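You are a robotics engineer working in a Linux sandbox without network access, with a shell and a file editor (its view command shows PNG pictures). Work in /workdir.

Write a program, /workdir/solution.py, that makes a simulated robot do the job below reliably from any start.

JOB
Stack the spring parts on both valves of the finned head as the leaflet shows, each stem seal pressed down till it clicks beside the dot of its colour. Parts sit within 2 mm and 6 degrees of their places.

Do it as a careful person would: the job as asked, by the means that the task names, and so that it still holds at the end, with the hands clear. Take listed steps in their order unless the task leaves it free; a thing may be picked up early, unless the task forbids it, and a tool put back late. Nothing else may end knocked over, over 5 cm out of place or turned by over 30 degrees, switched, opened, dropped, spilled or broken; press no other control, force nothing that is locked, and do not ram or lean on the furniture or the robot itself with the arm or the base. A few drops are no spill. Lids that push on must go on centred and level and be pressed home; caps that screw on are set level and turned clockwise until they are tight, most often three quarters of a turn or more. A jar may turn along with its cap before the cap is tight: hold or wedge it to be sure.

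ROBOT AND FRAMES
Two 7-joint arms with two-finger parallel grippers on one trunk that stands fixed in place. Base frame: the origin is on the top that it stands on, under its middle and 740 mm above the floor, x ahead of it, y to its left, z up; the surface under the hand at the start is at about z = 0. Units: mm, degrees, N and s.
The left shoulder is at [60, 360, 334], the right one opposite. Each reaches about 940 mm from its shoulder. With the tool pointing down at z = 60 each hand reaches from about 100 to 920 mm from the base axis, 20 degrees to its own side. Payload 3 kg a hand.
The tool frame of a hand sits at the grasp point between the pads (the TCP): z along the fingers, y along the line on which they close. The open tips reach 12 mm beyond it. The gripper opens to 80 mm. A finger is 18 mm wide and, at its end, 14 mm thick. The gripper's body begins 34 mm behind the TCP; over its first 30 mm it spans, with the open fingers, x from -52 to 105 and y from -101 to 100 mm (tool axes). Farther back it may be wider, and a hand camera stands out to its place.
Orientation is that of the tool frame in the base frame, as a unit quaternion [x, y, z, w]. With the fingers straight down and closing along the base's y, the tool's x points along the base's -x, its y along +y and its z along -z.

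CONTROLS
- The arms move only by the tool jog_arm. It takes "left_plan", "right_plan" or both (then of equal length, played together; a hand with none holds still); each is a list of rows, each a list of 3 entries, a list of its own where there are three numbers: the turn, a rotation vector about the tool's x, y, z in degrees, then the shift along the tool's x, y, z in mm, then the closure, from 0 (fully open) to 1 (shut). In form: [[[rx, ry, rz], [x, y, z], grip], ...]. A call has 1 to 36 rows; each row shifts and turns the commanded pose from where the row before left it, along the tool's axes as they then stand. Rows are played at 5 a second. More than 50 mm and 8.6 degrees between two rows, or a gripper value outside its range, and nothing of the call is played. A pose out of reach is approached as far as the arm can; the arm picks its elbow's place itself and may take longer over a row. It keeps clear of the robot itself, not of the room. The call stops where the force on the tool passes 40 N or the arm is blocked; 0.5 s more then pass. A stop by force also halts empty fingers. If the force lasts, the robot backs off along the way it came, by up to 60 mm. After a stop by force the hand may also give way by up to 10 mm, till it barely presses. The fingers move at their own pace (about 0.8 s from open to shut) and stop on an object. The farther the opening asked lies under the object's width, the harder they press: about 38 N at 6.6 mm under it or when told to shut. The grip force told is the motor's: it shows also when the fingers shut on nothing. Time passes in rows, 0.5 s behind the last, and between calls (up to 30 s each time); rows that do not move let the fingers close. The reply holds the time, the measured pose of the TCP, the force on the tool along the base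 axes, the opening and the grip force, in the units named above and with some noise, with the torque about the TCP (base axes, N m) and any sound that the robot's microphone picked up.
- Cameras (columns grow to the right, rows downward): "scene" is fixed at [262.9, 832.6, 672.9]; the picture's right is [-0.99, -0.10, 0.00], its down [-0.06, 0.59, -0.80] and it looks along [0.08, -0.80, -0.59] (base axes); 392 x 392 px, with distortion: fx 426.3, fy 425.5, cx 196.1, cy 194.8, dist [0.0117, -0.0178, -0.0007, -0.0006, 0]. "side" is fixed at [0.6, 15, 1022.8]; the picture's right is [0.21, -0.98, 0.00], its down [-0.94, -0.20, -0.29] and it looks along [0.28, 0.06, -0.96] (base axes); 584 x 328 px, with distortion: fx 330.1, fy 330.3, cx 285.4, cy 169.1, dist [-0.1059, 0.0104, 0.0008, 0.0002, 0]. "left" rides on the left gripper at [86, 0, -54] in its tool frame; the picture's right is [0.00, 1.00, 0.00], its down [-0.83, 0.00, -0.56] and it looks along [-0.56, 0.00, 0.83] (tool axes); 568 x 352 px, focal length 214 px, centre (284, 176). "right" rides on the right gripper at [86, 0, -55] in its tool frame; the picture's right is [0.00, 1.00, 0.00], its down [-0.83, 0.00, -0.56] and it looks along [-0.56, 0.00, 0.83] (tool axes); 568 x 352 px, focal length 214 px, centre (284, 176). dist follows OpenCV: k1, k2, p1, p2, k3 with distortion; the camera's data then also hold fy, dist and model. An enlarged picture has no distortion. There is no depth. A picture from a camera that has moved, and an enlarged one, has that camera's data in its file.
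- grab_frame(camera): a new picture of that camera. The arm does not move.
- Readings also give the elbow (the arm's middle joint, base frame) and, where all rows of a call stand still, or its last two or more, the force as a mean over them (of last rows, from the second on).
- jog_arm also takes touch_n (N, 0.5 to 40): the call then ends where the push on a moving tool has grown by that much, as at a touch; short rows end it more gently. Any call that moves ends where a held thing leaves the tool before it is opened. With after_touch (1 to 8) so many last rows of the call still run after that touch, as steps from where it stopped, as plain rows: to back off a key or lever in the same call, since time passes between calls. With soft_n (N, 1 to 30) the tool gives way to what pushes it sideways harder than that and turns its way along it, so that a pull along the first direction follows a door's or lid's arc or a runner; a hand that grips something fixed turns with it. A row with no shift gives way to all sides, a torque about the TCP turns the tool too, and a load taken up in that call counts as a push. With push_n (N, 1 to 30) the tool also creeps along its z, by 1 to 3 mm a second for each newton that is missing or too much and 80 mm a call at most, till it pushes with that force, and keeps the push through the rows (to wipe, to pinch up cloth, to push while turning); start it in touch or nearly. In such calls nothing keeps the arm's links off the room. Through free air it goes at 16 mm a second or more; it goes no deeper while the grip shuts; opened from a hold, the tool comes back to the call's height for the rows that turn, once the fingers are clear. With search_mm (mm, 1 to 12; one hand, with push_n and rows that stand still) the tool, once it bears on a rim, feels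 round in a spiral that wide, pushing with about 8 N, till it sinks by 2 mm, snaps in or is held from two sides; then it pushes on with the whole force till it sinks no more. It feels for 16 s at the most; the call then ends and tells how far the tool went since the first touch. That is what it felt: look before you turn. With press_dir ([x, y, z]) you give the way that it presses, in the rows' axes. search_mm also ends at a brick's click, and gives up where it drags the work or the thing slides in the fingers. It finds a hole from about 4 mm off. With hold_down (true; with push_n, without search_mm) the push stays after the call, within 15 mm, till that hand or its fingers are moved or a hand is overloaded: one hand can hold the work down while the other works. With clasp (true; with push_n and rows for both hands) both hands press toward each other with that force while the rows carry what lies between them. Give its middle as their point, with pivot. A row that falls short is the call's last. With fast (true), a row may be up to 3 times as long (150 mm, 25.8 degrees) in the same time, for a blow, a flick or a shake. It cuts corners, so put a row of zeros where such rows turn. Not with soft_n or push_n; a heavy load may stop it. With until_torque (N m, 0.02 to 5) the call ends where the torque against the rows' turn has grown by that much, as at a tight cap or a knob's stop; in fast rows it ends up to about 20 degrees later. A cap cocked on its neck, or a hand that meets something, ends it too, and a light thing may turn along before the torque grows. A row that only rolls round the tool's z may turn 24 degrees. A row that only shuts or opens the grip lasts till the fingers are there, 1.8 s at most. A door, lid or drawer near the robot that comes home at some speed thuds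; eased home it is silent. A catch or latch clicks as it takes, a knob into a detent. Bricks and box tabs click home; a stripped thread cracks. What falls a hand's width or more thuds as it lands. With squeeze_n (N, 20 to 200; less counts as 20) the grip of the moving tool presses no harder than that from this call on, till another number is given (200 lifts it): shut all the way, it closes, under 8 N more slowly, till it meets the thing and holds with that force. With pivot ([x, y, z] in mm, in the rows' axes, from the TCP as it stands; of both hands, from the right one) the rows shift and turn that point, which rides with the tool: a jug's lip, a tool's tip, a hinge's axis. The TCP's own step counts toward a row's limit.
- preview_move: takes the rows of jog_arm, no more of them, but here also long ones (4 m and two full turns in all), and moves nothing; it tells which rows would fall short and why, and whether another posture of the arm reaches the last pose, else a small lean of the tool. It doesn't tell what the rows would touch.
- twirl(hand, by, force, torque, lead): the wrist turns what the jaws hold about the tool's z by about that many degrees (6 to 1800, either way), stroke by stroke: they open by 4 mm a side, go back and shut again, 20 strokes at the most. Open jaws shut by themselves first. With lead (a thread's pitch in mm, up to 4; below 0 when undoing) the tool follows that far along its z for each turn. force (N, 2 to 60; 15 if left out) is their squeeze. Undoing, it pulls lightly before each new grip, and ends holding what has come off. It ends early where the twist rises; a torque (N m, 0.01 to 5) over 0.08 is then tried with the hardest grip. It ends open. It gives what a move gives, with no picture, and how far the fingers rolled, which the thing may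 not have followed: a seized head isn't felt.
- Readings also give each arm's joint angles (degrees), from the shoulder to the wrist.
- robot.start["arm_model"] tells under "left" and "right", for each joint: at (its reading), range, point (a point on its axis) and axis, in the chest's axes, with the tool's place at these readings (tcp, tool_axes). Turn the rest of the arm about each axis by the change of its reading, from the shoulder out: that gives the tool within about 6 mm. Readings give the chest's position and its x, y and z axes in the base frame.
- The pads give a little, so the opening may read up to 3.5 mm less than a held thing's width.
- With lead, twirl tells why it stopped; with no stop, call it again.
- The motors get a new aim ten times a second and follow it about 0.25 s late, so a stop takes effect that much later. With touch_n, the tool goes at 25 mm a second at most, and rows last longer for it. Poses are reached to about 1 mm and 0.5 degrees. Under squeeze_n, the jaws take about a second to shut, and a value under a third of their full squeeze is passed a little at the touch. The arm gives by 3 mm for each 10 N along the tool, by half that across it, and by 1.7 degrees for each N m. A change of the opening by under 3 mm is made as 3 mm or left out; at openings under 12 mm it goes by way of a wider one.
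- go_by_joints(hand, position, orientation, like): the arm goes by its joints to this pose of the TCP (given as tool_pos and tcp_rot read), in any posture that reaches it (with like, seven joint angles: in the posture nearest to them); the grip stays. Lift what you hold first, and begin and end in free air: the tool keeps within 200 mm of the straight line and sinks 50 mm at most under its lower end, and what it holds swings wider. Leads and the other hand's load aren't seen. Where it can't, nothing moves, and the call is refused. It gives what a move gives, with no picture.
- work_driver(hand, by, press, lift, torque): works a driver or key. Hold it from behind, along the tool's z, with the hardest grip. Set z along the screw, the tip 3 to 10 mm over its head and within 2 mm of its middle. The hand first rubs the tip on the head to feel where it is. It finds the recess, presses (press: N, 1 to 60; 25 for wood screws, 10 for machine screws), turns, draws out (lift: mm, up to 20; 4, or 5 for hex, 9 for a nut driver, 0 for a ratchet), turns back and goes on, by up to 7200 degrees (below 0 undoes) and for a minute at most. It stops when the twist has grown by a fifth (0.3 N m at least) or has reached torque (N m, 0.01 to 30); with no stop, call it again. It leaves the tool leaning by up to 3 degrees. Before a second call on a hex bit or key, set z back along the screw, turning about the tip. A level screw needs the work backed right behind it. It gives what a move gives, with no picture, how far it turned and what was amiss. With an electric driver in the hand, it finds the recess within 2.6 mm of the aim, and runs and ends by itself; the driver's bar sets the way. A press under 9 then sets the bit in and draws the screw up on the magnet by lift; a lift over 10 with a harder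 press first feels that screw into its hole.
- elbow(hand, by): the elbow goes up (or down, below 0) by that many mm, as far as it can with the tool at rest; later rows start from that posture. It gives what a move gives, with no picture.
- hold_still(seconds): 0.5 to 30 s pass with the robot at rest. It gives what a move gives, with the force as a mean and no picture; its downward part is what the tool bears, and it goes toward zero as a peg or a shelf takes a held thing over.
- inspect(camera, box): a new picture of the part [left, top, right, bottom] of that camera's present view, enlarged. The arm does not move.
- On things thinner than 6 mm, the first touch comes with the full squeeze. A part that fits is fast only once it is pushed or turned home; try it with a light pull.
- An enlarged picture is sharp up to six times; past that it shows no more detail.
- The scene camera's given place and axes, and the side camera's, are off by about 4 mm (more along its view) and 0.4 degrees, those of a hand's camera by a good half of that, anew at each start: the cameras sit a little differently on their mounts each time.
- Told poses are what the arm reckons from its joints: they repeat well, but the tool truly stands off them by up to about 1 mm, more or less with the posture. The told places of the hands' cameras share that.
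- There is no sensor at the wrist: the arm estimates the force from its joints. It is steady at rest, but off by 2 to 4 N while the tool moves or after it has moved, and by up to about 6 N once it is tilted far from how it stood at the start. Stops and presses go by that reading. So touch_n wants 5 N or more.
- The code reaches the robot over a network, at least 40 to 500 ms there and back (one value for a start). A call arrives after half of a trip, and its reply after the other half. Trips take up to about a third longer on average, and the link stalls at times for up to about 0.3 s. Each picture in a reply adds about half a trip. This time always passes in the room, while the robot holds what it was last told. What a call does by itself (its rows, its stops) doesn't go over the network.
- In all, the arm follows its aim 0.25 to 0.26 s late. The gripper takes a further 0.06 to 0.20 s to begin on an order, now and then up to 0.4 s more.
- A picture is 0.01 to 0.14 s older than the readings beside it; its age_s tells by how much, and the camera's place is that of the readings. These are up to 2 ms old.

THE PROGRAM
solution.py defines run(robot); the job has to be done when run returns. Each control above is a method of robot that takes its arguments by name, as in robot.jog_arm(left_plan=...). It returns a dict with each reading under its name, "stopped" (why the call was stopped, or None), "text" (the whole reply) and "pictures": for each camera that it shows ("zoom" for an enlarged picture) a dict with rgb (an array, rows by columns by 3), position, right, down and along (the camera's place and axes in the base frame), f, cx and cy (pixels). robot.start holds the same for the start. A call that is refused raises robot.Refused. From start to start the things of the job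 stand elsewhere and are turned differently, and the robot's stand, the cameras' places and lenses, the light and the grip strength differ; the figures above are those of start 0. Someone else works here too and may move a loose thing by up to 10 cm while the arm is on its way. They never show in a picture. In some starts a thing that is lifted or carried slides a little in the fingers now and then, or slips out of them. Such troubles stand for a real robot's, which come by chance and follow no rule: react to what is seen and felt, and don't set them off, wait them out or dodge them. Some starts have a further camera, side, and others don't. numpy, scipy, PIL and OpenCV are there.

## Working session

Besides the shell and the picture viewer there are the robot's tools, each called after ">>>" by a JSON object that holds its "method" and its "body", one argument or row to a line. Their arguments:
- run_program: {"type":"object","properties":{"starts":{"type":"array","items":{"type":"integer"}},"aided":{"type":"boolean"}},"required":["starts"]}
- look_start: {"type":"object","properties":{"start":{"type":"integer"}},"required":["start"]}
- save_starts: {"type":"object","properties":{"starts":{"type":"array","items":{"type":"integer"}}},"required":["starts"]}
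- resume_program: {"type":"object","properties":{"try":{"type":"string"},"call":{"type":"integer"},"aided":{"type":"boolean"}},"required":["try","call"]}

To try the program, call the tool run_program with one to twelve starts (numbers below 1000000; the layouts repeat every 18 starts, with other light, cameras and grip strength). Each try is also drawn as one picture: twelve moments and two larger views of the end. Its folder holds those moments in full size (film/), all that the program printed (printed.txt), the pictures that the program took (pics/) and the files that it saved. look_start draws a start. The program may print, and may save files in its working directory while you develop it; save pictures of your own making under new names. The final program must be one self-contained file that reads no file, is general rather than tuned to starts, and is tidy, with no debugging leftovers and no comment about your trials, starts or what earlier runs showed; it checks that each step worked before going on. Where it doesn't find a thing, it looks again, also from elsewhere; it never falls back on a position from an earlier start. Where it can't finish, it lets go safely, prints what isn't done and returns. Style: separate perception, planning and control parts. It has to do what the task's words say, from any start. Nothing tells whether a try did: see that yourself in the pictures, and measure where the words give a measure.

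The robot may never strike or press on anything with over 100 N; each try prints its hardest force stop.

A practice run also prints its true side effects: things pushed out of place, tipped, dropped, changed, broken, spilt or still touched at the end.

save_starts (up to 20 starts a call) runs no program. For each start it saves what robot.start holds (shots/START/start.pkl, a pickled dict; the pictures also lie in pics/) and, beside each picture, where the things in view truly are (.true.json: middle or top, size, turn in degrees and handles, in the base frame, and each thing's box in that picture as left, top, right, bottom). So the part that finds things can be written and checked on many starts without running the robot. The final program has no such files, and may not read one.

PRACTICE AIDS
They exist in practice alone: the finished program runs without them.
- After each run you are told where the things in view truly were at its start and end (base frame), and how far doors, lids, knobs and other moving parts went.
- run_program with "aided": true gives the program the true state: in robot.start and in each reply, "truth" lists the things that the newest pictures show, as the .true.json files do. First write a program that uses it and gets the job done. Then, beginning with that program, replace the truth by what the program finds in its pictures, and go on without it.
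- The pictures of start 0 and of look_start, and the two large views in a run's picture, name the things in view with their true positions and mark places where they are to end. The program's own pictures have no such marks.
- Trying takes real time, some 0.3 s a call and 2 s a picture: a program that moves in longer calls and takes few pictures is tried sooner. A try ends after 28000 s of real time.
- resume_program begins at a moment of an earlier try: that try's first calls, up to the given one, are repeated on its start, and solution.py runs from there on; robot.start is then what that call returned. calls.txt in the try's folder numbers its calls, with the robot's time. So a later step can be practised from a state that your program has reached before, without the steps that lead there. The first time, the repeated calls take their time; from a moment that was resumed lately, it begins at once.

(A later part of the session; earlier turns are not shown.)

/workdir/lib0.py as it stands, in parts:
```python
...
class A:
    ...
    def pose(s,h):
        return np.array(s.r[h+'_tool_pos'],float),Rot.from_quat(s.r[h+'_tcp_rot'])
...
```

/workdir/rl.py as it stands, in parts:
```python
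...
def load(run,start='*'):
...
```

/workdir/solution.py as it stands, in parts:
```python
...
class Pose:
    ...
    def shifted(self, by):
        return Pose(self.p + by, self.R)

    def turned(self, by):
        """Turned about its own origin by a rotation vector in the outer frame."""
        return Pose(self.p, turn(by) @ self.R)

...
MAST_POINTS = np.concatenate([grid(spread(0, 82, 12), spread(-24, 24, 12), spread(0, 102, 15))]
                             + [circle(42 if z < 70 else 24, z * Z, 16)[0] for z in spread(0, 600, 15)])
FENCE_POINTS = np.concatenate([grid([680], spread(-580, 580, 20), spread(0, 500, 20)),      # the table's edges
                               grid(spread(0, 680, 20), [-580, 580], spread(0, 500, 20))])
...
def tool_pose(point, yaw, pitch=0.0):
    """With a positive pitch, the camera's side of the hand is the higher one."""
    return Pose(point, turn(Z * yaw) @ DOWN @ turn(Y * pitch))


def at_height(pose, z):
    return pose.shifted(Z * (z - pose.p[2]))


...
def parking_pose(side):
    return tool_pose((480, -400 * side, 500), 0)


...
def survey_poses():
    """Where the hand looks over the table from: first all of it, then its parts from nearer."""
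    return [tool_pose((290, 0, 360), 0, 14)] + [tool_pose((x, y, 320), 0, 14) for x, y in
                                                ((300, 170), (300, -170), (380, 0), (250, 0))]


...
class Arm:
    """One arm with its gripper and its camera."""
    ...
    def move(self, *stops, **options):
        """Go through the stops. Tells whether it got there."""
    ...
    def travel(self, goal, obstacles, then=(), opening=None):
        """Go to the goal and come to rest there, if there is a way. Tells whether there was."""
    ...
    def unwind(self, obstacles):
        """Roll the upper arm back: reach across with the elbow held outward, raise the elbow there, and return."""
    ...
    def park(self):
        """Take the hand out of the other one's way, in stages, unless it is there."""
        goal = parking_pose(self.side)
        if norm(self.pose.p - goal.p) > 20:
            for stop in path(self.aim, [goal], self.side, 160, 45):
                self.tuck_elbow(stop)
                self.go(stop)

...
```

```bash
cd /workdir && cat src/a_geometry.py src/z_dev.py; cat jt.py out.py press.py fk.py ed.py
```

```text
"""Stack the spring parts on both valves of the finned head.

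The leaflet's order is: seats, stem seals (each pressed till it clicks, beside the dot of its
colour), inner springs, outer springs, retainers.

The file has five parts: geometry, the models of the things, perception (pictures to poses),
planning (poses to clear ways) and control (the arms, and the job itself).
Units are mm, degrees, N and s. Poses are in the base frame unless a name says otherwise.
"""
from contextlib import suppress
from dataclasses import dataclass
from functools import cached_property
from itertools import combinations, product

import cv2
import numpy as np
from scipy.optimize import least_squares
from scipy.spatial.transform import Rotation


# ======================================================================================
# Geometry
# ======================================================================================

X, Y, Z = np.eye(3)


def vec(*values):
    return np.array(values, float)


def unit(v):
    return v / np.maximum(np.linalg.norm(v, axis=-1, keepdims=True), 1e-9)


def norm(v):
    return float(np.linalg.norm(v))


def turn(by):
    """The rotation matrix of a rotation vector in degrees."""
    return Rotation.from_rotvec(np.radians(by)).as_matrix()


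def rotvec(matrix):
    return np.degrees(Rotation.from_matrix(matrix).as_rotvec())


def swing(a, b):
    """The smallest rotation that takes the unit vector a to b."""
    axis = np.cross(a, b)
    return turn(unit(axis) * np.degrees(np.arctan2(norm(axis), a @ b)))


def angle_between(a, b):
    return float(np.degrees(np.arccos(np.clip(a @ b, -1, 1))))


def bearing(v):
    return float(np.degrees(np.arctan2(v[1], v[0])))


def wrapped(angle):
    return (angle + 180.0) % 360.0 - 180.0


def grid(xs, ys, zs):
    return np.array(list(product(xs, ys, zs)), float)


def spread(low, high, step):
    return np.linspace(low, high, int(np.ceil((high - low) / step)) + 1)


class Pose:
    """A rigid frame. pose @ other chains two frames; pose @ points carries points out of it."""

    def __init__(self, p=(0, 0, 0), R=None):
        self.p = np.array(p, float)
        self.R = np.eye(3) if R is None else np.array(R, float)

    def __matmul__(self, other):
        if isinstance(other, Pose):
            return Pose(self.R @ other.p + self.p, self.R @ other.R)
        return np.asarray(other, float) @ self.R.T + self.p

    def inv(self):
        return Pose(-self.R.T @ self.p, self.R.T)

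    def shifted(self, by):
        return Pose(self.p + by, self.R)

    def turned(self, by):
        """Turned about its own origin by a rotation vector in the outer frame."""
        return Pose(self.p, turn(by) @ self.R)

    @property
    def axis(self):
        return self.R[:, 2]

    @property
    def lean(self):
        """The angle between its z and the vertical."""
        return angle_between(self.axis, Z)

    def flipped(self):
        return Pose(self.p, self.R * (1, -1, -1))



# ---------------- development wrapper (not part of the final program) ----------------
import pickle as _pk, traceback as _tb, time as _tm
np.set_printoptions(suppress=True,precision=2,linewidth=200)
_T=[]
def _p(*a): _T.append(' '.join(str(x) for x in a))
class _Log:
    def __init__(s,robot):
        s.robot=robot; s.start=robot.start; s.Refused=robot.Refused; s.items=[]; s.tag=''; s.npic=0; s.prev=0; s.bad=0
    def __getattr__(s,n):
        f=getattr(s.robot,n)
        def g(**k):
            r=f(**k)
            d={a:b for a,b in r.items() if a!='pictures'}
            d['pics']={c:{a:b for a,b in p.items() if a!='rgb'} for c,p in r['pictures'].items()}
            s.items.append((n,k,d,s.tag))
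            if n=='preview_move': s.prev+=1; s.bad+='every row is in reach' not in r['text']
            elif s.prev: 
                if s.bad: _p('    previews',s.prev,'failed',s.bad)
                s.prev=s.bad=0
            if n=='jog_arm':
                h='left' if 'left_plan' in k else 'right'
                o={a:b for a,b in k.items() if not a.endswith('plan') and a!='press_dir'}
                if r['stopped'] or 'push_n' in o or r.get('heard') or o.get('touch_n')==14:
                    _p('    #%d'%len(s.items),h,o,r[h+'_tool_pos'],'F',r[h+'_contact_force'],'w',r[h+'_grip_width'],r[h+'_gripper_force'],r.get('heard') or '',(r['stopped'] or '').split('): ')[-1][:60])
            return r
        return g
_LOG=[None]
def _n(): return '#%d'%len(_LOG[0].items)
def _wrap(cls,name,before=None,after=None):
    f=getattr(cls,name)
    def g(*a,**k):
        if before: before(*a,**k)
        r=f(*a,**k)
        if after: after(r,*a,**k)
        return r
    setattr(cls,name,g)
_recognised=recognised
_FITS=[]
def recognised(kind,f,views,*least):
    r=_recognised(kind,f,views,*least); view=views[-1]
    _FITS.append((len(_LOG[0].items),kind.name,f.pose.p,f.pose.R,view.camera.p,view.camera.R))
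    _p('  ',_n(),'fit' if len(views)==1 else 'PIN',kind.name,'OK' if r else 'no','s %.2f t %.2f'%(f.score,max(tint_of(kind,f.pose,v) for v in views)),f.pose.p,'lean %.1f'%f.pose.lean,'px %.1f'%view.scale(f.pose.p))
    return r
_locate=locate; _last=[None]
def locate(*a,**k):
    f=_last[0]=_locate(*a,**k)
    if isinstance(a[0],Tray): _p('  ',_n(),'tray s %.2f'%f.score,f.pose.p,'%.1f'%bearing(f.pose.R[:,0]),'d',f.pose.p-a[1][0].p)
    return f
_fit_head=fit_head
def fit_head(view,guess,*a,**k):
    r=_fit_head(view,guess,*a,**k); f=_last[0]
    _FITS.append((len(_LOG[0].items),'head',f.pose.p,f.pose.R,view.camera.p,view.camera.R))
    _p('  ',_n(),'head','OK' if r else 'no','s %.2f'%f.score,f.pose.p,'%.2f'%bearing(f.pose.R[:,0]),'px %.1f'%view.scale(f.pose.p))
    return r
_calibrate=calibrate
def calibrate(s):
    c,m=_calibrate(s); _p('   calibration',c.p,rotvec(c.R),'%.2f'%m); return c,m
def _init(s,*a): Exception.__init__(s,*a); _p('!! MISHAP',_n(),*a)
Mishap.__init__=_init
_wrap(Job,'do_step',lambda s,k,c:_p('STEP',k.name,c,_n(),'t',[i[2]['time'] for i in _LOG[0].items if 'time' in i[2]][-1:]))
_wrap(Lookout,'survey',lambda s,a,w:_p(' survey',a.name,_n()))
_wrap(Lookout,'examine',lambda s,a,k,sp:_p(' examine',k.name,sp,_n()))
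def _h(h): return 'inhand %s slant %.0f bite %.1f'%(h.pose.p,slant(h),bite(h))+' ASKEW'*bool(is_askew(h))
_wrap(Job,'approach',None,lambda r,s,k:_p(' grasp',_n(),s.arm.name,r[1].tool.p,'yaw %.0f'%yaw_of(r[1].tool,s.arm.side),'tilt %.0f'%(180-r[1].tool.lean),'open %.0f'%(r[1].opening-2*k.shape.radius),_h(r[1].held)))
_wrap(Job,'hand_over',lambda s:_p(' HANDOVER',_n(),_h(s.arm.held)),lambda r,s:_p(' handed',_n(),_h(s.arm.held)))
_wrap(Job,'set_down',lambda s:_p(' SETDOWN',_n(),_h(s.arm.held)),lambda r,s:_p(' set',_n(),s.arm.pose.p,'tilt %.0f'%(180-s.arm.pose.lean)))
_wrap(Arm,'grip',None,lambda r,s,*k:_p('    shut',_n(),s.width,s.squeeze))
_wrap(Job,'carry',None,lambda r,s,*k:_p(' carry yaw',r,'w',s.arm.width,'inhand',s.arm.held.pose.p))
_wrap(Lookout,'track_held',None,lambda r,s,a:_p('   ',_n(),'held s %.2f'%_last[0].score,(a.pose.inv()@_last[0].pose).p,'tilt',rotvec(swing(-Z,(a.pose.inv()@_last[0].pose).axis))[:2],'kept',a.held.pose.p))
_wrap(Arm,'unwind',lambda s,o:_p(' UNWIND',_n(),s.name,s.joints),lambda r,s,o:_p(' unwound',_n(),s.joints))
_wrap(Arm,'escape',lambda s,o:_p(' ESCAPE',_n(),s.name,s.joints),lambda r,s,o:_p(' escaped',_n(),s.joints))
_INJECT=__INJECT__; _WHICH='__WHICH__'; _N=len(STEPS[__STEPS__]); STEPS=STEPS[STEPS.index(STEPS[__STEPS__][0]):]
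_rng=[None]
_follow=Arm.follow; _carry=Job.carry; _incarry=[False]
def _carry2(s,c):
    _incarry[0]=True
    try: return _carry(s,c)
    finally: _incarry[0]=False
Job.carry=_carry2
def _follow2(arm,way):
    rng=_rng[0]
    if _incarry[0] and arm.held and any(w in arm.held.kind.name for w in _WHICH.split(',')) and rng.random()<_INJECT*0.3**_drops.get(_step[0],0):
        _drops[_step[0]]=_drops.get(_step[0],0)+1
        poses=path(arm.aim,way,arm.side,25)[:36]
        k=int(rng.integers(1,5)) if rng.random()<.6 else int(rng.integers(1,max(len(poses),2)))
        k=min(k,len(poses)-1)
        pl=arm.plan(poses[:k+4]); rows=list(pl.values())[0]; arm.opening=2*arm.held.kind.shape.radius+12
        for r in rows[k:]: r[2]=1-arm.opening/80
        arm.read(arm.robot.jog_arm(**pl)); arm.aim=arm.pose; _p(' INJECTED DROP',_n(),k,len(poses),poses[k].p)
        arm.play([arm.aim])
    _follow(arm,way)
Arm.follow=_follow2
_drops={}; _step=[None]
_wrap(Job,'do_step',lambda s,k,c:_step.__setitem__(0,(k.name,c)))
_do_step=Job.do_step; _cnt=[0]
def _do_step2(s,k,c):
    _cnt[0]+=1
    if _cnt[0]>_N: raise Mishap('test slice done')
    _do_step(s,k,c)
Job.do_step=_do_step2
_run=run
def run(robot):
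    _LOG[0]=L=_Log(robot); t0=_tm.time(); _rng[0]=np.random.default_rng(int(robot.start['pictures']['right']['rgb'].sum())%100000)
    try: _run(L)
    except Exception: _p(_tb.format_exc()); print('CRASH',_tb.format_exc()[-600:])
    finally:
        _p('END real %.0f s cpu %.0f s'%(_tm.time()-t0,_tm.process_time()),_n())
        open('trace.txt','w').write('\n'.join(_T)+'\n'); _pk.dump(L.items,open('log.pkl','wb')); _pk.dump(_FITS,open('fits.pkl','wb'))
import sys,pickle,glob,numpy as np
np.set_printoptions(suppress=True,precision=0,linewidth=200)
d=glob.glob(f'/workdir/runs/{int(sys.argv[1]):03d}_start{sys.argv[2]}')[0]; h=sys.argv[5]
it=pickle.load(open(d+'/log.pkl','rb'))
for i in range(int(sys.argv[3]),int(sys.argv[4])+1):
    n,k,r,_=it[i-1]
    if h+'_elbow' in r: print(i,n,{a:(len(b) if a.endswith('plan') else b) for a,b in k.items() if a in('left_plan','right_plan','touch_n')},r['time'],np.round(r[h+'_tool_pos'],1).tolist(),np.array(r[h+'_joint angles']),np.array(r[h+'_elbow']),(r['stopped'] or '')[:110],[l for l in r['text'].split('\n') if not l.startswith(('left','right','time','chest','stops so'))] if not r['stopped'] else '')
    elif n=='preview_move': print(i,n,r['text'][:150])
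import sys,pickle,glob,numpy as np
from scipy.spatial.transform import Rotation as Ro
np.set_printoptions(suppress=True,precision=0,linewidth=200)
for d in sorted(glob.glob(f'runs/{int(sys.argv[1]):03d}_start*')):
    it=pickle.load(open(d+'/log.pkl','rb'))
    for h,sg in (('left',1),('right',-1)):
        on=False;prev=None
        for i,(n,k,r,_) in enumerate(it,1):
            if h+'_elbow' not in r: continue
            o=r[h+'_elbow'][1]*sg>float(sys.argv[2])
            if o and (not on or r[h+'_elbow'][1]*sg>prev[h+'_elbow'][1]*sg+15):
                R=Ro.from_quat(r[h+'_tcp_rot']).as_matrix()
                print(d.split('start')[1],h[0],i,n[:5],np.array(prev[h+'_tool_pos']),np.array(prev[h+'_joint angles'])[:3],'->',np.array(r[h+'_tool_pos']),'tilt %.0f'%np.degrees(np.arccos(-R[2,2])),np.array(r[h+'_joint angles']),np.array(r[h+'_elbow']))
            on=o;prev=r
# press.py RUN...: contacts of the arm told in the reply texts
import sys,glob,re,pickle
for run in sys.argv[1:]:
  for d in sorted(glob.glob(f'/workdir/runs/{int(run):03d}_start*')):
    try: it=pickle.load(open(d+'/log.pkl','rb'))
    except Exception as e: continue
    out=[];last=None
    for i,(n,k,r,_) in enumerate(it,1):
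        t=r.get('text','')
        m=re.search(r'[^.]*(leant|blocked|struck|knock|rammed)[^.]*\.',t) if n!='preview_move' else None
        h=re.search(r'hardest press[^.]*',t)
        if m: out.append(f'#{i} {n}: {m.group(0).strip()[:150]}')
        if h and h.group(0)!=last: last=h.group(0); out.append(f'#{i} {n}: {last}')
    if out: print(d.split('/')[-1]); print('   '+'\n   '.join(out[:8]))
import pickle,numpy as np
from scipy.spatial.transform import Rotation as Ro
M=pickle.load(open('/workdir/shots/0/start.pkl','rb'))['arm_model']
def fk(h,q):
    m=M[h]; P=np.array(m['point']+[m['tcp']],float); A=np.array(m['axis'],float); R=np.array(m['tool_axes']).T
    for i in range(7):
        r=Ro.from_rotvec(A[i]/np.linalg.norm(A[i])*np.radians(q[i]-m['at'][i])).as_matrix()
        P[i+1:]=(P[i+1:]-P[i])@r.T+P[i]; A[i+1:]=A[i+1:]@r.T; R=r@R
    return P+[0,0,334],R
def sub(f,a,b):
    s=open(f).read(); assert s.count(a)==1,(f,a,s.count(a)); open(f,'w').write(s.replace(a,b))
def cut(f,start,end,new):
    s=open(f).read(); a=s.index(start); b=s.index(end,a+1) if end else len(s); open(f,'w').write(s[:a]+new+s[b:])
a,b,c,d,e,f,z=['/workdir/src/'+n for n in 'a_geometry.py b_models.py c_fit.py d_plan.py e_arm.py f_job.py z_dev.py'.split()]
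```

```bash
cd /workdir && python out.py 46 505; python press.py 46; python out.py 45 505; python - <<'E'
import pickle
M=pickle.load(open('/workdir/shots/0/start.pkl','rb'))['arm_model']
import numpy as np
np.set_printoptions(suppress=True,precision=1,linewidth=200)
for k,v in M['right'].items(): print(k,np.array(v))
E
```

```text
11 l 239 jog_a [481. 399. 500.] [ 23. -27. -22.] -> [340.  56. 260.] tilt 90 [ 104.  -89.  -90.  166.   61.    1. -125.] [214. 648. 340.]
11 r 235 jog_a [261.  71.  69.] [ 80.  20. -13.] -> [336.  -8. 259.] tilt 90 [115. -45. -87. 156.  94.  41. -54.] [ 227. -526.  560.]
11 r 248 jog_a [339. -12. 260.] [116. -47. -90.] -> [347. -82. 256.] tilt 93 [ 99. -45. -88. 161.  78.  49. -42.] [ 176. -566.  559.]
14 r 499 jog_a [315. 397.  72.] [66. 67. 16.] -> [339. -12. 254.] tilt 55 [-65.  49. 102. 167.   9.  -7. -71.] [ 229. -533.  554.]
2 r 470 jog_a [ 353. -134.  407.] [ 78. -37. -35.] -> [ 416. -267.  454.] tilt 5 [ 71. -45. -40. 129. -24.  92.  41.] [  51. -548.  601.]
7 l 415 jog_a [480. 400. 502.] [ 36. -30. -31.] -> [340.  43. 304.] tilt 45 [ 90. -44. -54. 166.   3.  14. -56.] [127. 545. 595.]
7 l 841 jog_a [480. 400. 500.] [ 23. -27. -22.] -> [340.  45. 304.] tilt 45 [ 84. -40. -43. 165.  25.  16. -72.] [ 99. 519. 616.]
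7 l 956 jog_a [479. 400. 502.] [ 31. -29. -27.] -> [340.  46. 305.] tilt 44 [ 87. -43. -49. 166.  10.  14. -60.] [115. 537. 603.]
7 r 424 jog_a [342. -12. 256.] [105. -32. -57.] -> [342. -61. 305.] tilt 45 [ 77. -40. -38. 165.  31.  20. -78.] [  75. -519.  619.]
9 l 763 jog_a [340.  13. 255.] [106. -35. -61.] -> [339.  62. 306.] tilt 44 [ 80. -43. -43. 166.  18.  18. -68.] [ 86. 537. 607.]
9 r 52 jog_a [ 172. -100.  315.] [ 30. -59.  33.] -> [ 172. -100.  314.] tilt 0 [  71.  -50.   -4.  164.   -3.   66. -106.] [   3. -542.  599.]
9 r 269 jog_a [290.   0. 360.] [140. -64. -65.] -> [230. -44. 266.] tilt 8 [128. -62. -65. 151. -47.  75. 106.] [ 280. -521.  513.]
9 r 754 jog_a [ 481. -400.  499.] [ 32. -28. -29.] -> [340. -45. 304.] tilt 45 [ 88. -43. -50. 165.  12.  15. -62.] [ 116. -537.  602.]
9 r 797 jog_a [ 418. -267.  454.] [ 56. -38. -31.] -> [ 482. -399.  500.] tilt 0 [ 54. -37. -43. 118. -24.  91.  17.] [  22. -508.  623.]
046_start14
   #511 jog_arm: 0]
the right forearm leant on something, up to 199 N
chest position: [0.
   #511 jog_arm: hardest press of base, trunk or arm so far: 133 N
stops so far: 1
stopped in row 2 (right hand): the arm was blocked (forearm on something outside); the commanded pose is now the measured one
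   #512 jog_arm: 0]
the right forearm leant on something, up to 22 N
chest position: [0.
   #512 jog_arm: hardest press of base, trunk or arm so far: 133 N
stops so far: 2
stopped in row 2 (right hand): the arm was blocked; the commanded pose is now the measured one
   #513 jog_arm: 0]
the right forearm leant on something, up to 30 N
chest position: [0.
   #513 jog_arm: hardest press of base, trunk or arm so far: 133 N
stops so far: 3
stopped in row 2 (right hand): the arm was blocked (forearm on something outside); the commanded pose is now the measured one
   #514 jog_arm: 0]
the right forearm leant on something, up to 30 N
chest position: [0.
   #514 jog_arm: hardest press of base, trunk or arm so far: 133 N
stops so far: 4
stopped in row 2 (right hand): the arm was blocked; the commanded pose is now the measured one
124 l 37 jog_a [353. 134. 406.] [ 74. -35. -32.] -> [417. 267. 452.] tilt 5 [ 66. -43. -38. 130. -22.  90.  38.] [ 38. 534. 610.]
135 r 51 jog_a [173. -97. 317.] [ 31. -58.  32.] -> [172. -97. 317.] tilt 0 [  71.  -50.   -4.  163.   -3.   67. -106.] [   5. -539.  602.]
at [26.7 15.1  4.1 98.3 -1.2 66.6 31.2]
range [[-164.  164.]
 [ -99.   99.]
 [-164.  164.]
 [   6.  174.]
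 [-164.  164.]
 [ -33.  179.]
 [-209.  119.]]
point [[  60.  -360.     0. ]
 [  60.  -360.     0. ]
 [ 133.6 -322.9  305.1]
 [ 201.9 -281.9  283.6]
 [ 532.4  -83.9  207. ]
 [ 532.4  -83.9  207. ]
 [ 607.7  -38.4  100. ]]
axis [[ 0.   0.   1. ]
 [-0.4  0.9  0. ]
 [ 0.2  0.1  1. ]
 [-0.5  0.9  0. ]
 [ 0.8  0.5 -0.4]
 [-0.5  0.9  0. ]
 [-0.   0.  -1. ]]
slides [False False False False False False False]
tcp [607.6 -38.4   0. ]
tool_axes [[-1.  0.  0.]
 [ 0.  1.  0.]
 [-0.  0. -1.]]
```

```bash
cd /workdir && grep -n "LEAFLET_TOP\b.*=\|^DECK_Z\|^STEM_TOP\|^HAND_BODY" -A2 src/b_models.py | head -30; python jt.py 46 14 495 515 right; python jt.py 46 11 232 256 right; python jt.py 46 9 750 765 right
```

```text
129:HAND_BODY = [((-32, 32), (-102, 102), (-100, -34)),
130-             ((-53, 0), (-45, 45), (-100, -42)),
131-             ((0, 107), (-40, 40), (-110, -45)),
--
144:DECK_Z = 58.0                                   # the head's top face over the table
145-DECK_HALF = vec(58, 39)
146:STEM_TOP = 49.0                                 # over the deck
147-VALVES = {"red": vec(29, 0, 0), "green": vec(-29, 0, 0)}
148-DOTS = {colour: valve + (0, -26, 0.15) for colour, valve in VALVES.items()}
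149:LEAFLET_WIDTH, LEAFLET_TOP = 420.0, vec(135, 0, 265)    # its top, from the middle of its front foot
150-
151-
495 jog_arm {'right_plan': 2} 660.8 [315.6, 397.8, 16.9] [ 67.  74.  14.  48. -35.  57. -88.] [168. -52. 344.]  []
496 hold_still {} 661.9 [315.6, 397.8, 17.0] [ 67.  74.  14.  48. -35.  57. -88.] [168. -52. 344.]  []
497 jog_arm {'right_plan': 3} 663.1 [315.3, 397.3, 72.0] [ 66.  67.  16.  54. -35.  59. -88.] [171. -57. 387.]  []
498 preview_move every row is in reach
499 jog_arm {'right_plan': 24} 668.6 [339.1, -12.4, 254.5] [-65.  49. 102. 167.   9.  -7. -71.] [ 229. -533.  554.]  []
500 hold_still {} 669.8 [339.3, -12.0, 254.5] [-65.  49. 102. 167.   9.  -7. -71.] [ 229. -532.  554.]  []
501 preview_move every row is in reach
502 jog_arm {'left_plan': 17} 673.9 [339.3, -12.0, 254.5] [-65.  49. 102. 167.   9.  -7. -71.] [ 229. -532.  554.]  []
503 hold_still {} 675.0 [339.3, -12.0, 254.5] [-65.  49. 102. 167.   9.  -7. -71.] [ 229. -533.  554.]  []
505 jog_arm {'left_plan': 2, 'touch_n': 8} 677.7 [339.3, -12.1, 254.5] [-65.  49. 102. 167.   9.  -7. -71.] [ 229. -532.  554.]  []
506 hold_still {} 678.8 [339.3, -12.0, 254.5] [-65.  49. 102. 167.   9.  -7. -71.] [ 229. -533.  554.]  []
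507 jog_arm {'left_plan': 6, 'touch_n': 8} 680.6 [339.3, -12.0, 254.5] [-65.  49. 102. 167.   9.  -7. -71.] [ 229. -533.  554.]  []
508 jog_arm {'left_plan': 2} 681.8 [338.9, -12.0, 254.3] [-65.  49. 102. 167.   9.  -7. -71.] [ 229. -532.  554.]  []
509 hold_still {} 683.0 [338.9, -12.0, 254.3] [-65.  49. 102. 167.   9.  -7. -71.] [ 229. -532.  554.]  []
510 jog_arm {'right_plan': 2} 684.1 [339.2, -12.9, 254.3] [-65.  49. 102. 167.   9.  -7. -71.] [ 228. -533.  554.]  []
511 jog_arm {'right_plan': 2} 685.4 [337.4, -22.0, 265.3] [-70.  50. 106. 168.   8.  -4. -70.] [ 210. -545.  557.] stopped in row 2 (right hand): the arm was blocked (forearm on something outside); the commanded pose is now t 
512 jog_arm {'right_plan': 5} 686.2 [338.1, -23.7, 267.0] [-71.  49. 107. 168.   8.  -4. -69.] [ 207. -547.  558.] stopped in row 2 (right hand): the arm was blocked; the commanded pose is now the measured one 
513 jog_arm {'right_plan': 5} 687.0 [336.7, -23.4, 268.1] [-71.  49. 107. 168.   8.  -4. -69.] [ 206. -547.  558.] stopped in row 2 (right hand): the arm was blocked (forearm on something outside); the commanded pose is now t 
514 jog_arm {'right_plan': 5} 687.8 [336.6, -23.3, 268.8] [-72.  49. 108. 168.   8.  -3. -69.] [ 205. -547.  559.] stopped in row 2 (right hand): the arm was blocked; the commanded pose is now the measured one 
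515 jog_arm {'right_plan': 5} 688.7 [336.3, -23.5, 269.2] [-72.  49. 108. 168.   8.  -3. -68.] [ 204. -547.  560.] stopped in row 2 (right hand): the arm was blocked (forearm on something outside); the commanded pose is now t 
232 hold_still {} 373.6 [261.0, 72.2, 13.7] [ 78.  29. -10. 136.  -3.  21. -49.] [ 123. -146.  573.]  []
233 jog_arm {'right_plan': 3} 375.1 [260.6, 71.4, 68.8] [ 80.  20. -13. 138.  -4.  27. -49.] [ 109. -183.  604.]  []
234 preview_move every row is in reach
235 jog_arm {'right_plan': 36} 383.5 [335.9, -8.4, 259.1] [115. -45. -87. 156.  94.  41. -54.] [ 227. -526.  560.]  []
236 jog_arm {'right_plan': 1} 384.6 [339.3, -11.5, 259.8] [115. -47. -90. 156.  93.  43. -51.] [ 233. -533.  551.]  []
237 hold_still {} 386.0 [339.4, -11.6, 259.8] [115. -47. -90. 156.  93.  43. -51.] [ 233. -533.  551.]  []
238 preview_move every row is in reach
239 jog_arm {'left_plan': 20} 391.3 [339.4, -11.7, 259.8] [116. -47. -90. 156.  92.  43. -51.] [ 234. -533.  549.]  []
240 hold_still {} 392.8 [339.3, -11.7, 259.7] [116. -47. -90. 156.  92.  43. -51.] [ 234. -533.  549.]  []
242 jog_arm {'left_plan': 2, 'touch_n': 8} 395.9 [339.4, -11.6, 259.7] [116. -47. -90. 156.  92.  43. -51.] [ 234. -533.  549.]  []
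243 hold_still {} 397.4 [339.4, -11.6, 259.7] [116. -47. -90. 156.  92.  43. -51.] [ 234. -533.  549.]  []
244 jog_arm {'left_plan': 5, 'touch_n': 8} 399.2 [339.3, -11.6, 259.7] [116. -47. -90. 156.  92.  43. -51.] [ 234. -533.  549.]  []
245 jog_arm {'left_plan': 2} 400.7 [339.4, -11.6, 259.7] [116. -47. -90. 156.  92.  43. -51.] [ 234. -533.  549.]  []
246 hold_still {} 402.1 [339.4, -11.6, 259.7] [116. -47. -90. 156.  92.  43. -51.] [ 234. -533.  549.]  []
247 jog_arm {'right_plan': 2} 403.6 [339.3, -11.6, 259.7] [116. -47. -90. 156.  92.  43. -51.] [ 234. -533.  549.]  []
248 jog_arm {'right_plan': 2} 404.8 [346.8, -81.5, 256.2] [ 99. -45. -88. 161.  78.  49. -42.] [ 176. -566.  559.]  []
249 elbow {} 406.9 [347.3, -80.5, 255.9] [ 80.  -6. -67. 160.  95.  86. -44.] [ 135. -372.  652.]  []
250 hold_still {} 408.4 [347.2, -80.5, 256.1] [ 80.  -6. -67. 160.  95.  86. -44.] [ 135. -372.  652.]  []
251 jog_arm {'right_plan': 5} 410.2 [391.9, -188.4, 337.6] [ 45. -37. -40. 158.  48.  58.  -6.] [  -3. -497.  624.]  []
252 elbow {} 411.9 [391.7, -187.9, 337.3] [ 20. -29. -17. 157.  60.  70. -15.] [ -13. -411.  648.]  []
253 hold_still {} 413.3 [391.7, -188.0, 337.3] [ 20. -29. -17. 157.  60.  70. -15.] [ -13. -411.  648.]  []
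254 jog_arm {'right_plan': 5} 415.2 [435.2, -293.9, 418.6] [ 10. -31. -12. 138.  25.  77.  -1.] [ -30. -393.  646.]  []
255 jog_arm {'right_plan': 5} 417.1 [479.4, -399.6, 501.4] [  4. -25.  -8. 119.  -3.  86.  -2.] [   3. -375.  655.]  []
256 preview_move every row is in reach
750 preview_move every row is in reach
751 jog_arm {'left_plan': 21} 923.2 [480.7, -400.4, 499.3] [ 32. -28. -29. 118. -13.  88.   7.] [   9. -439.  647.]  []
752 hold_still {} 924.6 [480.7, -400.4, 499.3] [ 32. -28. -29. 118. -13.  88.   7.] [   9. -438.  647.]  []
753 preview_move every row is in reach
754 jog_arm {'right_plan': 17} 929.3 [339.5, -45.1, 304.2] [ 88. -43. -50. 165.  12.  15. -62.] [ 116. -537.  602.]  []
755 hold_still {} 930.8 [339.6, -44.9, 304.4] [ 88. -43. -50. 165.  12.  15. -62.] [ 117. -537.  602.]  []
757 jog_arm {'right_plan': 2, 'touch_n': 8} 934.1 [339.6, -9.6, 274.8] [103. -37. -60. 163.  16.   6. -64.] [ 166. -497.  611.]  []
758 hold_still {} 935.5 [339.6, -9.7, 274.8] [103. -37. -60. 163.  16.   6. -64.] [ 166. -497.  611.]  []
759 jog_arm {'right_plan': 5, 'touch_n': 8} 937.4 [340.5, -7.2, 273.7] [105. -37. -61. 162.  16.   6. -65.] [ 169. -494.  611.]  []
760 jog_arm {'right_plan': 2} 939.0 [340.1, -7.2, 273.7] [105. -37. -61. 163.  16.   6. -65.] [ 169. -494.  611.]  []
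761 hold_still {} 940.5 [340.1, -7.2, 273.7] [105. -37. -61. 163.  16.   6. -65.] [ 169. -494.  611.]  []
762 jog_arm {'left_plan': 2} 941.9 [340.5, -7.2, 273.6] [105. -37. -61. 162.  16.   6. -65.] [ 169. -494.  611.]  []
763 jog_arm {'left_plan': 2} 943.1 [340.4, -7.1, 273.6] [105. -37. -61. 162.  16.   6. -65.] [ 169. -494.  611.]  []
764 elbow {} 944.9 [340.5, -7.2, 273.6] [105. -37. -61. 162.  16.   6. -65.] [ 169. -494.  611.]  []
765 hold_still {} 946.4 [340.5, -7.2, 273.6] [105. -37. -61. 162.  16.   6. -65.] [ 169. -494.  611.]  []
```

```bash
cd /workdir && cat > t_meet.py <<'E'

np.set_printoptions(suppress=True,precision=0,linewidth=200)
def run(robot):
    arms=[Arm(robot,n) for n in ('left','right')]
    for a in arms: a.move(at_height(a.aim,420))
    L,R=arms
    L.park()
    obstacles=np.concatenate([MAST_POINTS,FENCE_POINTS])
    def show(tag,a): print('   ',tag,np.round(a.pose.p),a.joints,np.array(a.elbow))
    a=R; s=1
    import itertools
    variants=VARIANTS[int(robot.start['pictures']['right']['rgb'].sum())%1]
    for (lean,yaw,x,y,z,pitch) in variants:
        for name,st in (('park',parking_pose(s)),('across',tool_pose((315,390,200),90)),('mid',tool_pose((270,70,200),0))):
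            try:
                a.travel(survey_poses()[0],obstacles)
                if a.is_wound: a.unwind(obstacles)
                if name=='park': a.park()
                else: a.travel(st,obstacles)
                g=tool_pose((x,y,z),s*yaw).turned(X*s*lean).turned(Y*pitch)
                out=[]
                if name=='park':
                    ok=a.travel(g.shifted(-50*g.axis),obstacles); out.append(np.array(a.elbow)); 
                    if ok: a.move(g)
                else: ok=a.travel(g,obstacles)
                out.append(np.array(a.elbow)); j=a.joints
                if ok: a.move(g.shifted(-70*g.axis))
                out.append(np.array(a.elbow))
                print((lean,yaw,x,y,z,pitch),name,ok,j,*out)
            except Mishap as m: print((lean,yaw,x,y,z,pitch),name,'MISHAP',m)
VARIANTS=[[(45,90,340,0,260,0),(45,90,440,0,260,0),(45,90,500,0,260,0),(45,90,340,0,260,25),(45,90,420,0,260,25),(45,90,420,50,260,25),(90,-25,340,0,260,0),(90,-25,440,0,260,0),(90,-25,500,0,260,0),(90,-25,440,50,260,0)]]
E
cat src/[a-f]_*.py t_meet.py > solution.py; python - <<'E'
import json,glob
for s in range(18):
    fs=glob.glob(f'/workdir/shots/{s}/pics/*scene*.true.json')+glob.glob(f'/workdir/shots/{s}/*scene*.true.json')
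    if not fs: continue
    t=json.load(open(fs[0]))
    t=t if isinstance(t,list) else t.get('things',t)
    print(s,[(x['name'][:12],x.get('middle') or x.get('top')) for x in t if 'head' in x['name'] or 'leaf' in x['name']])
E
```

```text
0 [('finned head', None), ('spring leafl', None)]
1 [('finned head', None), ('spring leafl', None)]
2 [('finned head', None), ('spring leafl', None)]
3 [('finned head', None), ('spring leafl', None)]
4 [('finned head', None), ('spring leafl', None)]
5 [('finned head', None), ('spring leafl', None)]
6 [('finned head', None), ('spring leafl', None)]
7 [('finned head', None), ('spring leafl', None)]
8 [('finned head', None), ('spring leafl', None)]
9 [('finned head', None), ('spring leafl', None)]
10 [('finned head', None), ('spring leafl', None)]
11 [('finned head', None), ('spring leafl', None)]
12 [('finned head', None), ('spring leafl', None)]
13 [('finned head', None), ('spring leafl', None)]
14 [('finned head', None), ('spring leafl', None)]
15 [('finned head', None), ('spring leafl', None)]
16 [('finned head', None), ('spring leafl', None)]
17 [('finned head', None), ('spring leafl', None)]
```

```bash
cd /workdir && python - <<'E'
import json,glob
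for s in range(18):
    fs=glob.glob(f'/workdir/shots/{s}/pics/*scene*.true.json')+glob.glob(f'/workdir/shots/{s}/*scene*.true.json')
    t=json.load(open(fs[0]))
    t=t if isinstance(t,list) else t.get('things',t)
    print(s,[{k:v for k,v in x.items() if k not in('box','size','name')} for x in t if 'head' in x['name'] or 'leaf' in x['name']])
E
```

```text
0 [{'centre': [193.0, 26.0, 54.0], 'yaw': 162.0, 'tilt': 0, 'foot_top_z': [0.0, 107.0]}, {'centre': [516.0, 94.0, 133.0], 'yaw': -73.0, 'tilt': 0, 'foot_top_z': [0.0, 265.0]}]
1 [{'centre': [283.0, -3.0, 54.0], 'yaw': 54.0, 'tilt': 0, 'foot_top_z': [0.0, 107.0]}, {'centre': [556.0, -34.0, 133.0], 'yaw': -75.0, 'tilt': 0, 'foot_top_z': [0.0, 265.0]}]
2 [{'centre': [314.0, 0.0, 54.0], 'yaw': -151.0, 'tilt': 0, 'foot_top_z': [0.0, 107.0]}, {'centre': [548.0, -49.0, 133.0], 'yaw': -88.0, 'tilt': 0, 'foot_top_z': [0.0, 265.0]}]
3 [{'centre': [321.0, -95.0, 54.0], 'yaw': -22.0, 'tilt': 0, 'foot_top_z': [0.0, 107.0]}, {'centre': [561.0, -68.0, 133.0], 'yaw': -80.0, 'tilt': 0, 'foot_top_z': [0.0, 265.0]}]
4 [{'centre': [261.0, -9.0, 54.0], 'yaw': -10.0, 'tilt': 0, 'foot_top_z': [0.0, 107.0]}, {'centre': [574.0, 79.0, 133.0], 'yaw': -87.0, 'tilt': 0, 'foot_top_z': [0.0, 265.0]}]
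5 [{'centre': [310.0, 2.0, 54.0], 'yaw': 107.0, 'tilt': 0, 'foot_top_z': [0.0, 107.0]}, {'centre': [565.0, -86.0, 133.0], 'yaw': -92.0, 'tilt': 0, 'foot_top_z': [0.0, 265.0]}]
6 [{'centre': [309.0, -42.0, 54.0], 'yaw': 90.0, 'tilt': 0, 'foot_top_z': [0.0, 107.0]}, {'centre': [536.0, -36.0, 133.0], 'yaw': -100.0, 'tilt': 0, 'foot_top_z': [0.0, 265.0]}]
7 [{'centre': [282.0, -105.0, 54.0], 'yaw': 3.0, 'tilt': 0, 'foot_top_z': [0.0, 107.0]}, {'centre': [521.0, -174.0, 133.0], 'yaw': -83.0, 'tilt': 0, 'foot_top_z': [0.0, 265.0]}]
8 [{'centre': [259.0, 8.0, 54.0], 'yaw': 72.0, 'tilt': 0, 'foot_top_z': [0.0, 107.0]}, {'centre': [564.0, -18.0, 133.0], 'yaw': -94.0, 'tilt': 0, 'foot_top_z': [0.0, 265.0]}]
9 [{'centre': [171.0, -98.0, 54.0], 'yaw': -166.0, 'tilt': 0, 'foot_top_z': [0.0, 107.0]}, {'centre': [541.0, -98.0, 133.0], 'yaw': -86.0, 'tilt': 0, 'foot_top_z': [0.0, 265.0]}]
10 [{'centre': [306.0, -11.0, 54.0], 'yaw': 73.0, 'tilt': 0, 'foot_top_z': [0.0, 107.0]}, {'centre': [528.0, -74.0, 133.0], 'yaw': -81.0, 'tilt': 0, 'foot_top_z': [0.0, 265.0]}]
11 [{'centre': [326.0, -25.0, 54.0], 'yaw': 31.0, 'tilt': 0, 'foot_top_z': [0.0, 107.0]}, {'centre': [561.0, 57.0, 133.0], 'yaw': -87.0, 'tilt': 0, 'foot_top_z': [0.0, 265.0]}]
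12 [{'centre': [250.0, -101.0, 54.0], 'yaw': -12.0, 'tilt': 0, 'foot_top_z': [0.0, 107.0]}, {'centre': [569.0, -214.0, 133.0], 'yaw': -88.0, 'tilt': 0, 'foot_top_z': [0.0, 265.0]}]
13 [{'centre': [185.0, -19.0, 54.0], 'yaw': -90.0, 'tilt': 0, 'foot_top_z': [0.0, 107.0]}, {'centre': [477.0, -84.0, 133.0], 'yaw': -84.0, 'tilt': 0, 'foot_top_z': [0.0, 265.0]}]
14 [{'centre': [185.0, 61.0, 54.0], 'yaw': 74.0, 'tilt': 0, 'foot_top_z': [0.0, 107.0]}, {'centre': [515.0, 98.0, 133.0], 'yaw': -87.0, 'tilt': 0, 'foot_top_z': [0.0, 265.0]}]
15 [{'centre': [330.0, -39.0, 54.0], 'yaw': -175.0, 'tilt': 0, 'foot_top_z': [0.0, 107.0]}, {'centre': [539.0, -65.0, 133.0], 'yaw': -93.0, 'tilt': 0, 'foot_top_z': [0.0, 265.0]}]
16 [{'centre': [335.0, -38.0, 54.0], 'yaw': -170.0, 'tilt': 0, 'foot_top_z': [0.0, 107.0]}, {'centre': [572.0, 51.0, 133.0], 'yaw': -89.0, 'tilt': 0, 'foot_top_z': [0.0, 265.0]}]
17 [{'centre': [263.0, -110.0, 54.0], 'yaw': 152.0, 'tilt': 0, 'foot_top_z': [0.0, 107.0]}, {'centre': [495.0, -97.0, 133.0], 'yaw': -87.0, 'tilt': 0, 'foot_top_z': [0.0, 265.0]}]
```

```bash
cd /workdir && sed -i 's/(45,90,500,0,260,0)/(45,90,480,0,300,0)/; s/(90,-25,500,0,260,0)/(90,-25,480,0,340,0)/; s/(90,-25,440,0,260,0)/(90,-25,440,0,300,0)/; s/(90,-25,440,50,260,0)/(90,-25,400,60,300,0)/' t_meet.py && cat src/[a-f]_*.py t_meet.py > solution.py
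```

```text
(no output)
```

>>> {"method": "run_program", "body": {
  "starts": [3]
}}

```text
start 3: the program ran to its end; ended at 671 s after 400 calls; force stops 0; side effects: none; picture: runs/047_start3/film.png
truly, at the start (base frame, mm): finned head middle [321.0, -95.0, 54.0], turned -22.0 degrees; spring seat middle [276.0, 55.0, 16.0], turned -87.0 degrees; inner spring middle [270.0, -305.0, 23.0], turned -76.0 degrees; outer spring middle [287.0, -373.0, 25.0], turned -76.0 degrees; spring retainer middle [271.0, 165.0, 16.0], turned -87.0 degrees; spring seat middle [332.0, 57.0, 16.0], turned -87.0 degrees; inner spring middle [325.0, -292.0, 23.0], turned -76.0 degrees; outer spring middle [342.0, -360.0, 25.0], turned -76.0 degrees; spring retainer middle [327.0, 167.0, 16.0], turned -87.0 degrees; green stem seal middle [273.0, 110.0, 11.0], turned -87.0 degrees; red stem seal middle [329.0, 112.0, 11.0], turned -87.0 degrees; spring leaflet middle [561.0, -68.0, 133.0], turned -80.0 degrees; spring tray middle [306.0, -332.0, 8.0], turned -76.0 degrees; seal tray middle [301.0, 111.0, 9.0], turned -87.0 degrees
truly, at the end (base frame, mm): finned head middle [321.0, -95.0, 54.0], turned -22.0 degrees; spring seat middle [276.0, 55.0, 16.0], turned -87.0 degrees; inner spring middle [270.0, -305.0, 23.0], turned -76.0 degrees; outer spring middle [287.0, -373.0, 25.0], turned -76.0 degrees; spring retainer middle [271.0, 165.0, 16.0], turned -87.0 degrees; spring seat middle [332.0, 57.0, 16.0], turned -87.0 degrees; inner spring middle [325.0, -292.0, 23.0], turned -76.0 degrees; outer spring middle [342.0, -360.0, 25.0], turned -76.0 degrees; spring retainer middle [327.0, 167.0, 16.0], turned -87.0 degrees; red stem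 seal middle [329.0, 112.0, 11.0], turned -87.0 degrees; spring leaflet middle [561.0, -68.0, 133.0], turned -80.0 degrees; seal tray middle [301.0, 111.0, 9.0], turned -87.0 degrees; spring tray middle [306.0, -332.0, 8.0], turned -76.0 degrees
park True [ 59. -12. -19. 149.  67.  49. -90.] [  71. -396.  658.] [  89. -363.  659.] [  63. -406.  657.]
(45, 90, 340, 0, 260, 25) across True [ -1. -14.  39. 148.  75.  60. -94.] [  46. -308.  656.] [  15. -314.  654.]
(45, 90, 340, 0, 260, 25) mid True [ -7. -16.  44. 148.  77.  62. -94.] [  40. -299.  654.] [   6. -297.  650.]
(45, 90, 420, 0, 260, 25) park True [ -5.  -1.  37. 136.  65.  57. -92.] [ 104. -320.  655.] [ 127. -316.  651.] [  97. -322.  656.]
(45, 90, 420, 0, 260, 25) across True [-75.   3. 108. 137.  63.  54. -90.] [ 133. -331.  651.] [ 138. -410.  647.]
(45, 90, 420, 0, 260, 25) mid True [ 26.  -1.   7. 137.  65.  57. -92.] [ 126. -318.  651.] [ 105. -338.  657.]
(45, 90, 420, 50, 260, 25) park True [ 38.   4.   0. 132.  67.  54. -89.] [ 126. -319.  651.] [ 142. -297.  644.] [ 122. -325.  653.]
(45, 90, 420, 50, 260, 25) across True [-45.  29.  87. 136.  37.  33. -72.] [ 229. -412.  609.] [ 194. -441.  621.]
(45, 90, 420, 50, 260, 25) mid True [ 34.   4.   3. 132.  67.  54. -89.] [ 142. -298.  644.] [ 120. -325.  653.]
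(90, -25, 340, 0, 260, 0) park True [ 54.  -5. -23. 160. 118.  76. -44.] [ 103. -368.  658.] [ 113. -341.  656.] [  97. -378.  658.]
(90, -25, 340, 0, 260, 0) across True [-63. 100.  81. 166.  17. -16.  -4.] [ 274. -597.  268.] [ 185. -661.  313.]
(90, -25, 340, 0, 260, 0) mid True [ 49.  -5. -17. 160. 119.  75. -44.] [ 110. -339.  656.] [  95. -372.  659.]
(90, -25, 440, 0, 300, 0) park True [ 50.   1. -25. 146. 111.  77. -33.] [ 130. -344.  653.] [ 138. -322.  649.] [ 127. -352.  654.]
(90, -25, 440, 0, 300, 0) across True [-60.  73.  95. 145.  76.  13. -38.] [ 282. -578.  433.] [ 212. -614.  471.]
(90, -25, 440, 0, 300, 0) mid True [ 46.   1. -21. 146. 111.  77. -34.] [ 138. -323.  649.] [ 128. -350.  653.]
(90, -25, 480, 0, 340, 0) park True [ 54.   1. -31. 139. 108.  76. -27.] [ 131. -348.  653.] [ 138. -326.  649.] [ 127. -356.  654.]
(90, -25, 480, 0, 340, 0) across True [-12.   1.  34. 139. 108.  75. -27.] [ 140. -329.  649.] [ 123. -337.  654.]
(90, -25, 480, 0, 340, 0) mid True [-16.   1.  39. 139. 108.  75. -27.] [ 142. -330.  649.] [ 124. -336.  653.]
(90, -25, 400, 60, 300, 0) park True [ -3.   0.  38. 146. 121.  71. -37.] [ 107. -318.  654.] [ 130. -312.  649.] [ 101. -320.  656.]
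(90, -25, 400, 60, 300, 0) across True [-86.  -0. 122. 146. 121.  71. -36.] [ 127. -311.  650.] [ 127. -373.  653.]
(90, -25, 400, 60, 300, 0) mid True [ 44.   0.  -8. 146. 121.  71. -36.] [ 128. -312.  650.] [ 110. -343.  656.]
```

```bash
cd /workdir && cat runs/047_start3/printed.txt; python press.py 47
```

```text
(45, 90, 340, 0, 260, 0) park True [  65.  -17.  -15.  155.   79.   24. -110.] [  39. -432.  652.] [  73. -382.  660.] [  22. -450.  646.]
(45, 90, 340, 0, 260, 0) across True [-69.  36. 114. 163.  14.   1. -65.] [ 186. -482.  609.] [ 108. -543.  600.]
(45, 90, 340, 0, 260, 0) mid True [  63.  -16.  -12.  154.   79.   24. -110.] [  70. -379.  660.] [  20. -450.  645.]
(45, 90, 440, 0, 260, 0) park True [  59.   -4.  -20.  141.   73.   34. -112.] [  87. -373.  659.] [ 112. -330.  655.] [  77. -387.  659.]
(45, 90, 440, 0, 260, 0) across True [ -22.   -8.   59.  141.   79.   41. -114.] [  85. -294.  653.] [  19. -278.  648.]
(45, 90, 440, 0, 260, 0) mid True [ -34.  -13.   70.  140.   82.   46. -115.] [  68. -272.  648.] [  10. -255.  639.]
(45, 90, 480, 0, 300, 0) park True [ -15.   -5.   48.  134.   69.   43. -107.] [  60. -301.  655.] [ 102. -307.  654.] [  48. -295.  654.]
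(45, 90, 480, 0, 300, 0) across True [-69.  14. 106. 136.  50.  30. -97.] [ 154. -384.  646.] [ 129. -451.  640.]
(45, 90, 480, 0, 300, 0) mid True [  41.   -4.   -6.  135.   65.   40. -105.] [ 113. -326.  654.] [  80. -366.  660.]
(45, 90, 340, 0, 260, 25) park True [ 59. -12. -19. 149.  67.  49. -90.] [  71. -396.  658.] [  89. -363.  659.] [  63. -406.  657.]
(45, 90, 340, 0, 260, 25) across True [ -1. -14.  39. 148.  75.  60. -94.] [  46. -308.  656.] [  15. -314.  654.]
(45, 90, 340, 0, 260, 25) mid True [ -7. -16.  44. 148.  77.  62. -94.] [  40. -299.  654.] [   6. -297.  650.]
(45, 90, 420, 0, 260, 25) park True [ -5.  -1.  37. 136.  65.  57. -92.] [ 104. -320.  655.] [ 127. -316.  651.] [  97. -322.  656.]
(45, 90, 420, 0, 260, 25) across True [-75.   3. 108. 137.  63.  54. -90.] [ 133. -331.  651.] [ 138. -410.  647.]
(45, 90, 420, 0, 260, 25) mid True [ 26.  -1.   7. 137.  65.  57. -92.] [ 126. -318.  651.] [ 105. -338.  657.]
(45, 90, 420, 50, 260, 25) park True [ 38.   4.   0. 132.  67.  54. -89.] [ 126. -319.  651.] [ 142. -297.  644.] [ 122. -325.  653.]
(45, 90, 420, 50, 260, 25) across True [-45.  29.  87. 136.  37.  33. -72.] [ 229. -412.  609.] [ 194. -441.  621.]
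(45, 90, 420, 50, 260, 25) mid True [ 34.   4.   3. 132.  67.  54. -89.] [ 142. -298.  644.] [ 120. -325.  653.]
(90, -25, 340, 0, 260, 0) park True [ 54.  -5. -23. 160. 118.  76. -44.] [ 103. -368.  658.] [ 113. -341.  656.] [  97. -378.  658.]
(90, -25, 340, 0, 260, 0) across True [-63. 100.  81. 166.  17. -16.  -4.] [ 274. -597.  268.] [ 185. -661.  313.]
(90, -25, 340, 0, 260, 0) mid True [ 49.  -5. -17. 160. 119.  75. -44.] [ 110. -339.  656.] [  95. -372.  659.]
(90, -25, 440, 0, 300, 0) park True [ 50.   1. -25. 146. 111.  77. -33.] [ 130. -344.  653.] [ 138. -322.  649.] [ 127. -352.  654.]
(90, -25, 440, 0, 300, 0) across True [-60.  73.  95. 145.  76.  13. -38.] [ 282. -578.  433.] [ 212. -614.  471.]
(90, -25, 440, 0, 300, 0) mid True [ 46.   1. -21. 146. 111.  77. -34.] [ 138. -323.  649.] [ 128. -350.  653.]
(90, -25, 480, 0, 340, 0) park True [ 54.   1. -31. 139. 108.  76. -27.] [ 131. -348.  653.] [ 138. -326.  649.] [ 127. -356.  654.]
(90, -25, 480, 0, 340, 0) across True [-12.   1.  34. 139. 108.  75. -27.] [ 140. -329.  649.] [ 123. -337.  654.]
(90, -25, 480, 0, 340, 0) mid True [-16.   1.  39. 139. 108.  75. -27.] [ 142. -330.  649.] [ 124. -336.  653.]
(90, -25, 400, 60, 300, 0) park True [ -3.   0.  38. 146. 121.  71. -37.] [ 107. -318.  654.] [ 130. -312.  649.] [ 101. -320.  656.]
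(90, -25, 400, 60, 300, 0) across True [-86.  -0. 122. 146. 121.  71. -36.] [ 127. -311.  650.] [ 127. -373.  653.]
(90, -25, 400, 60, 300, 0) mid True [ 44.   0.  -8. 146. 121.  71. -36.] [ 128. -312.  650.] [ 110. -343.  656.]
```

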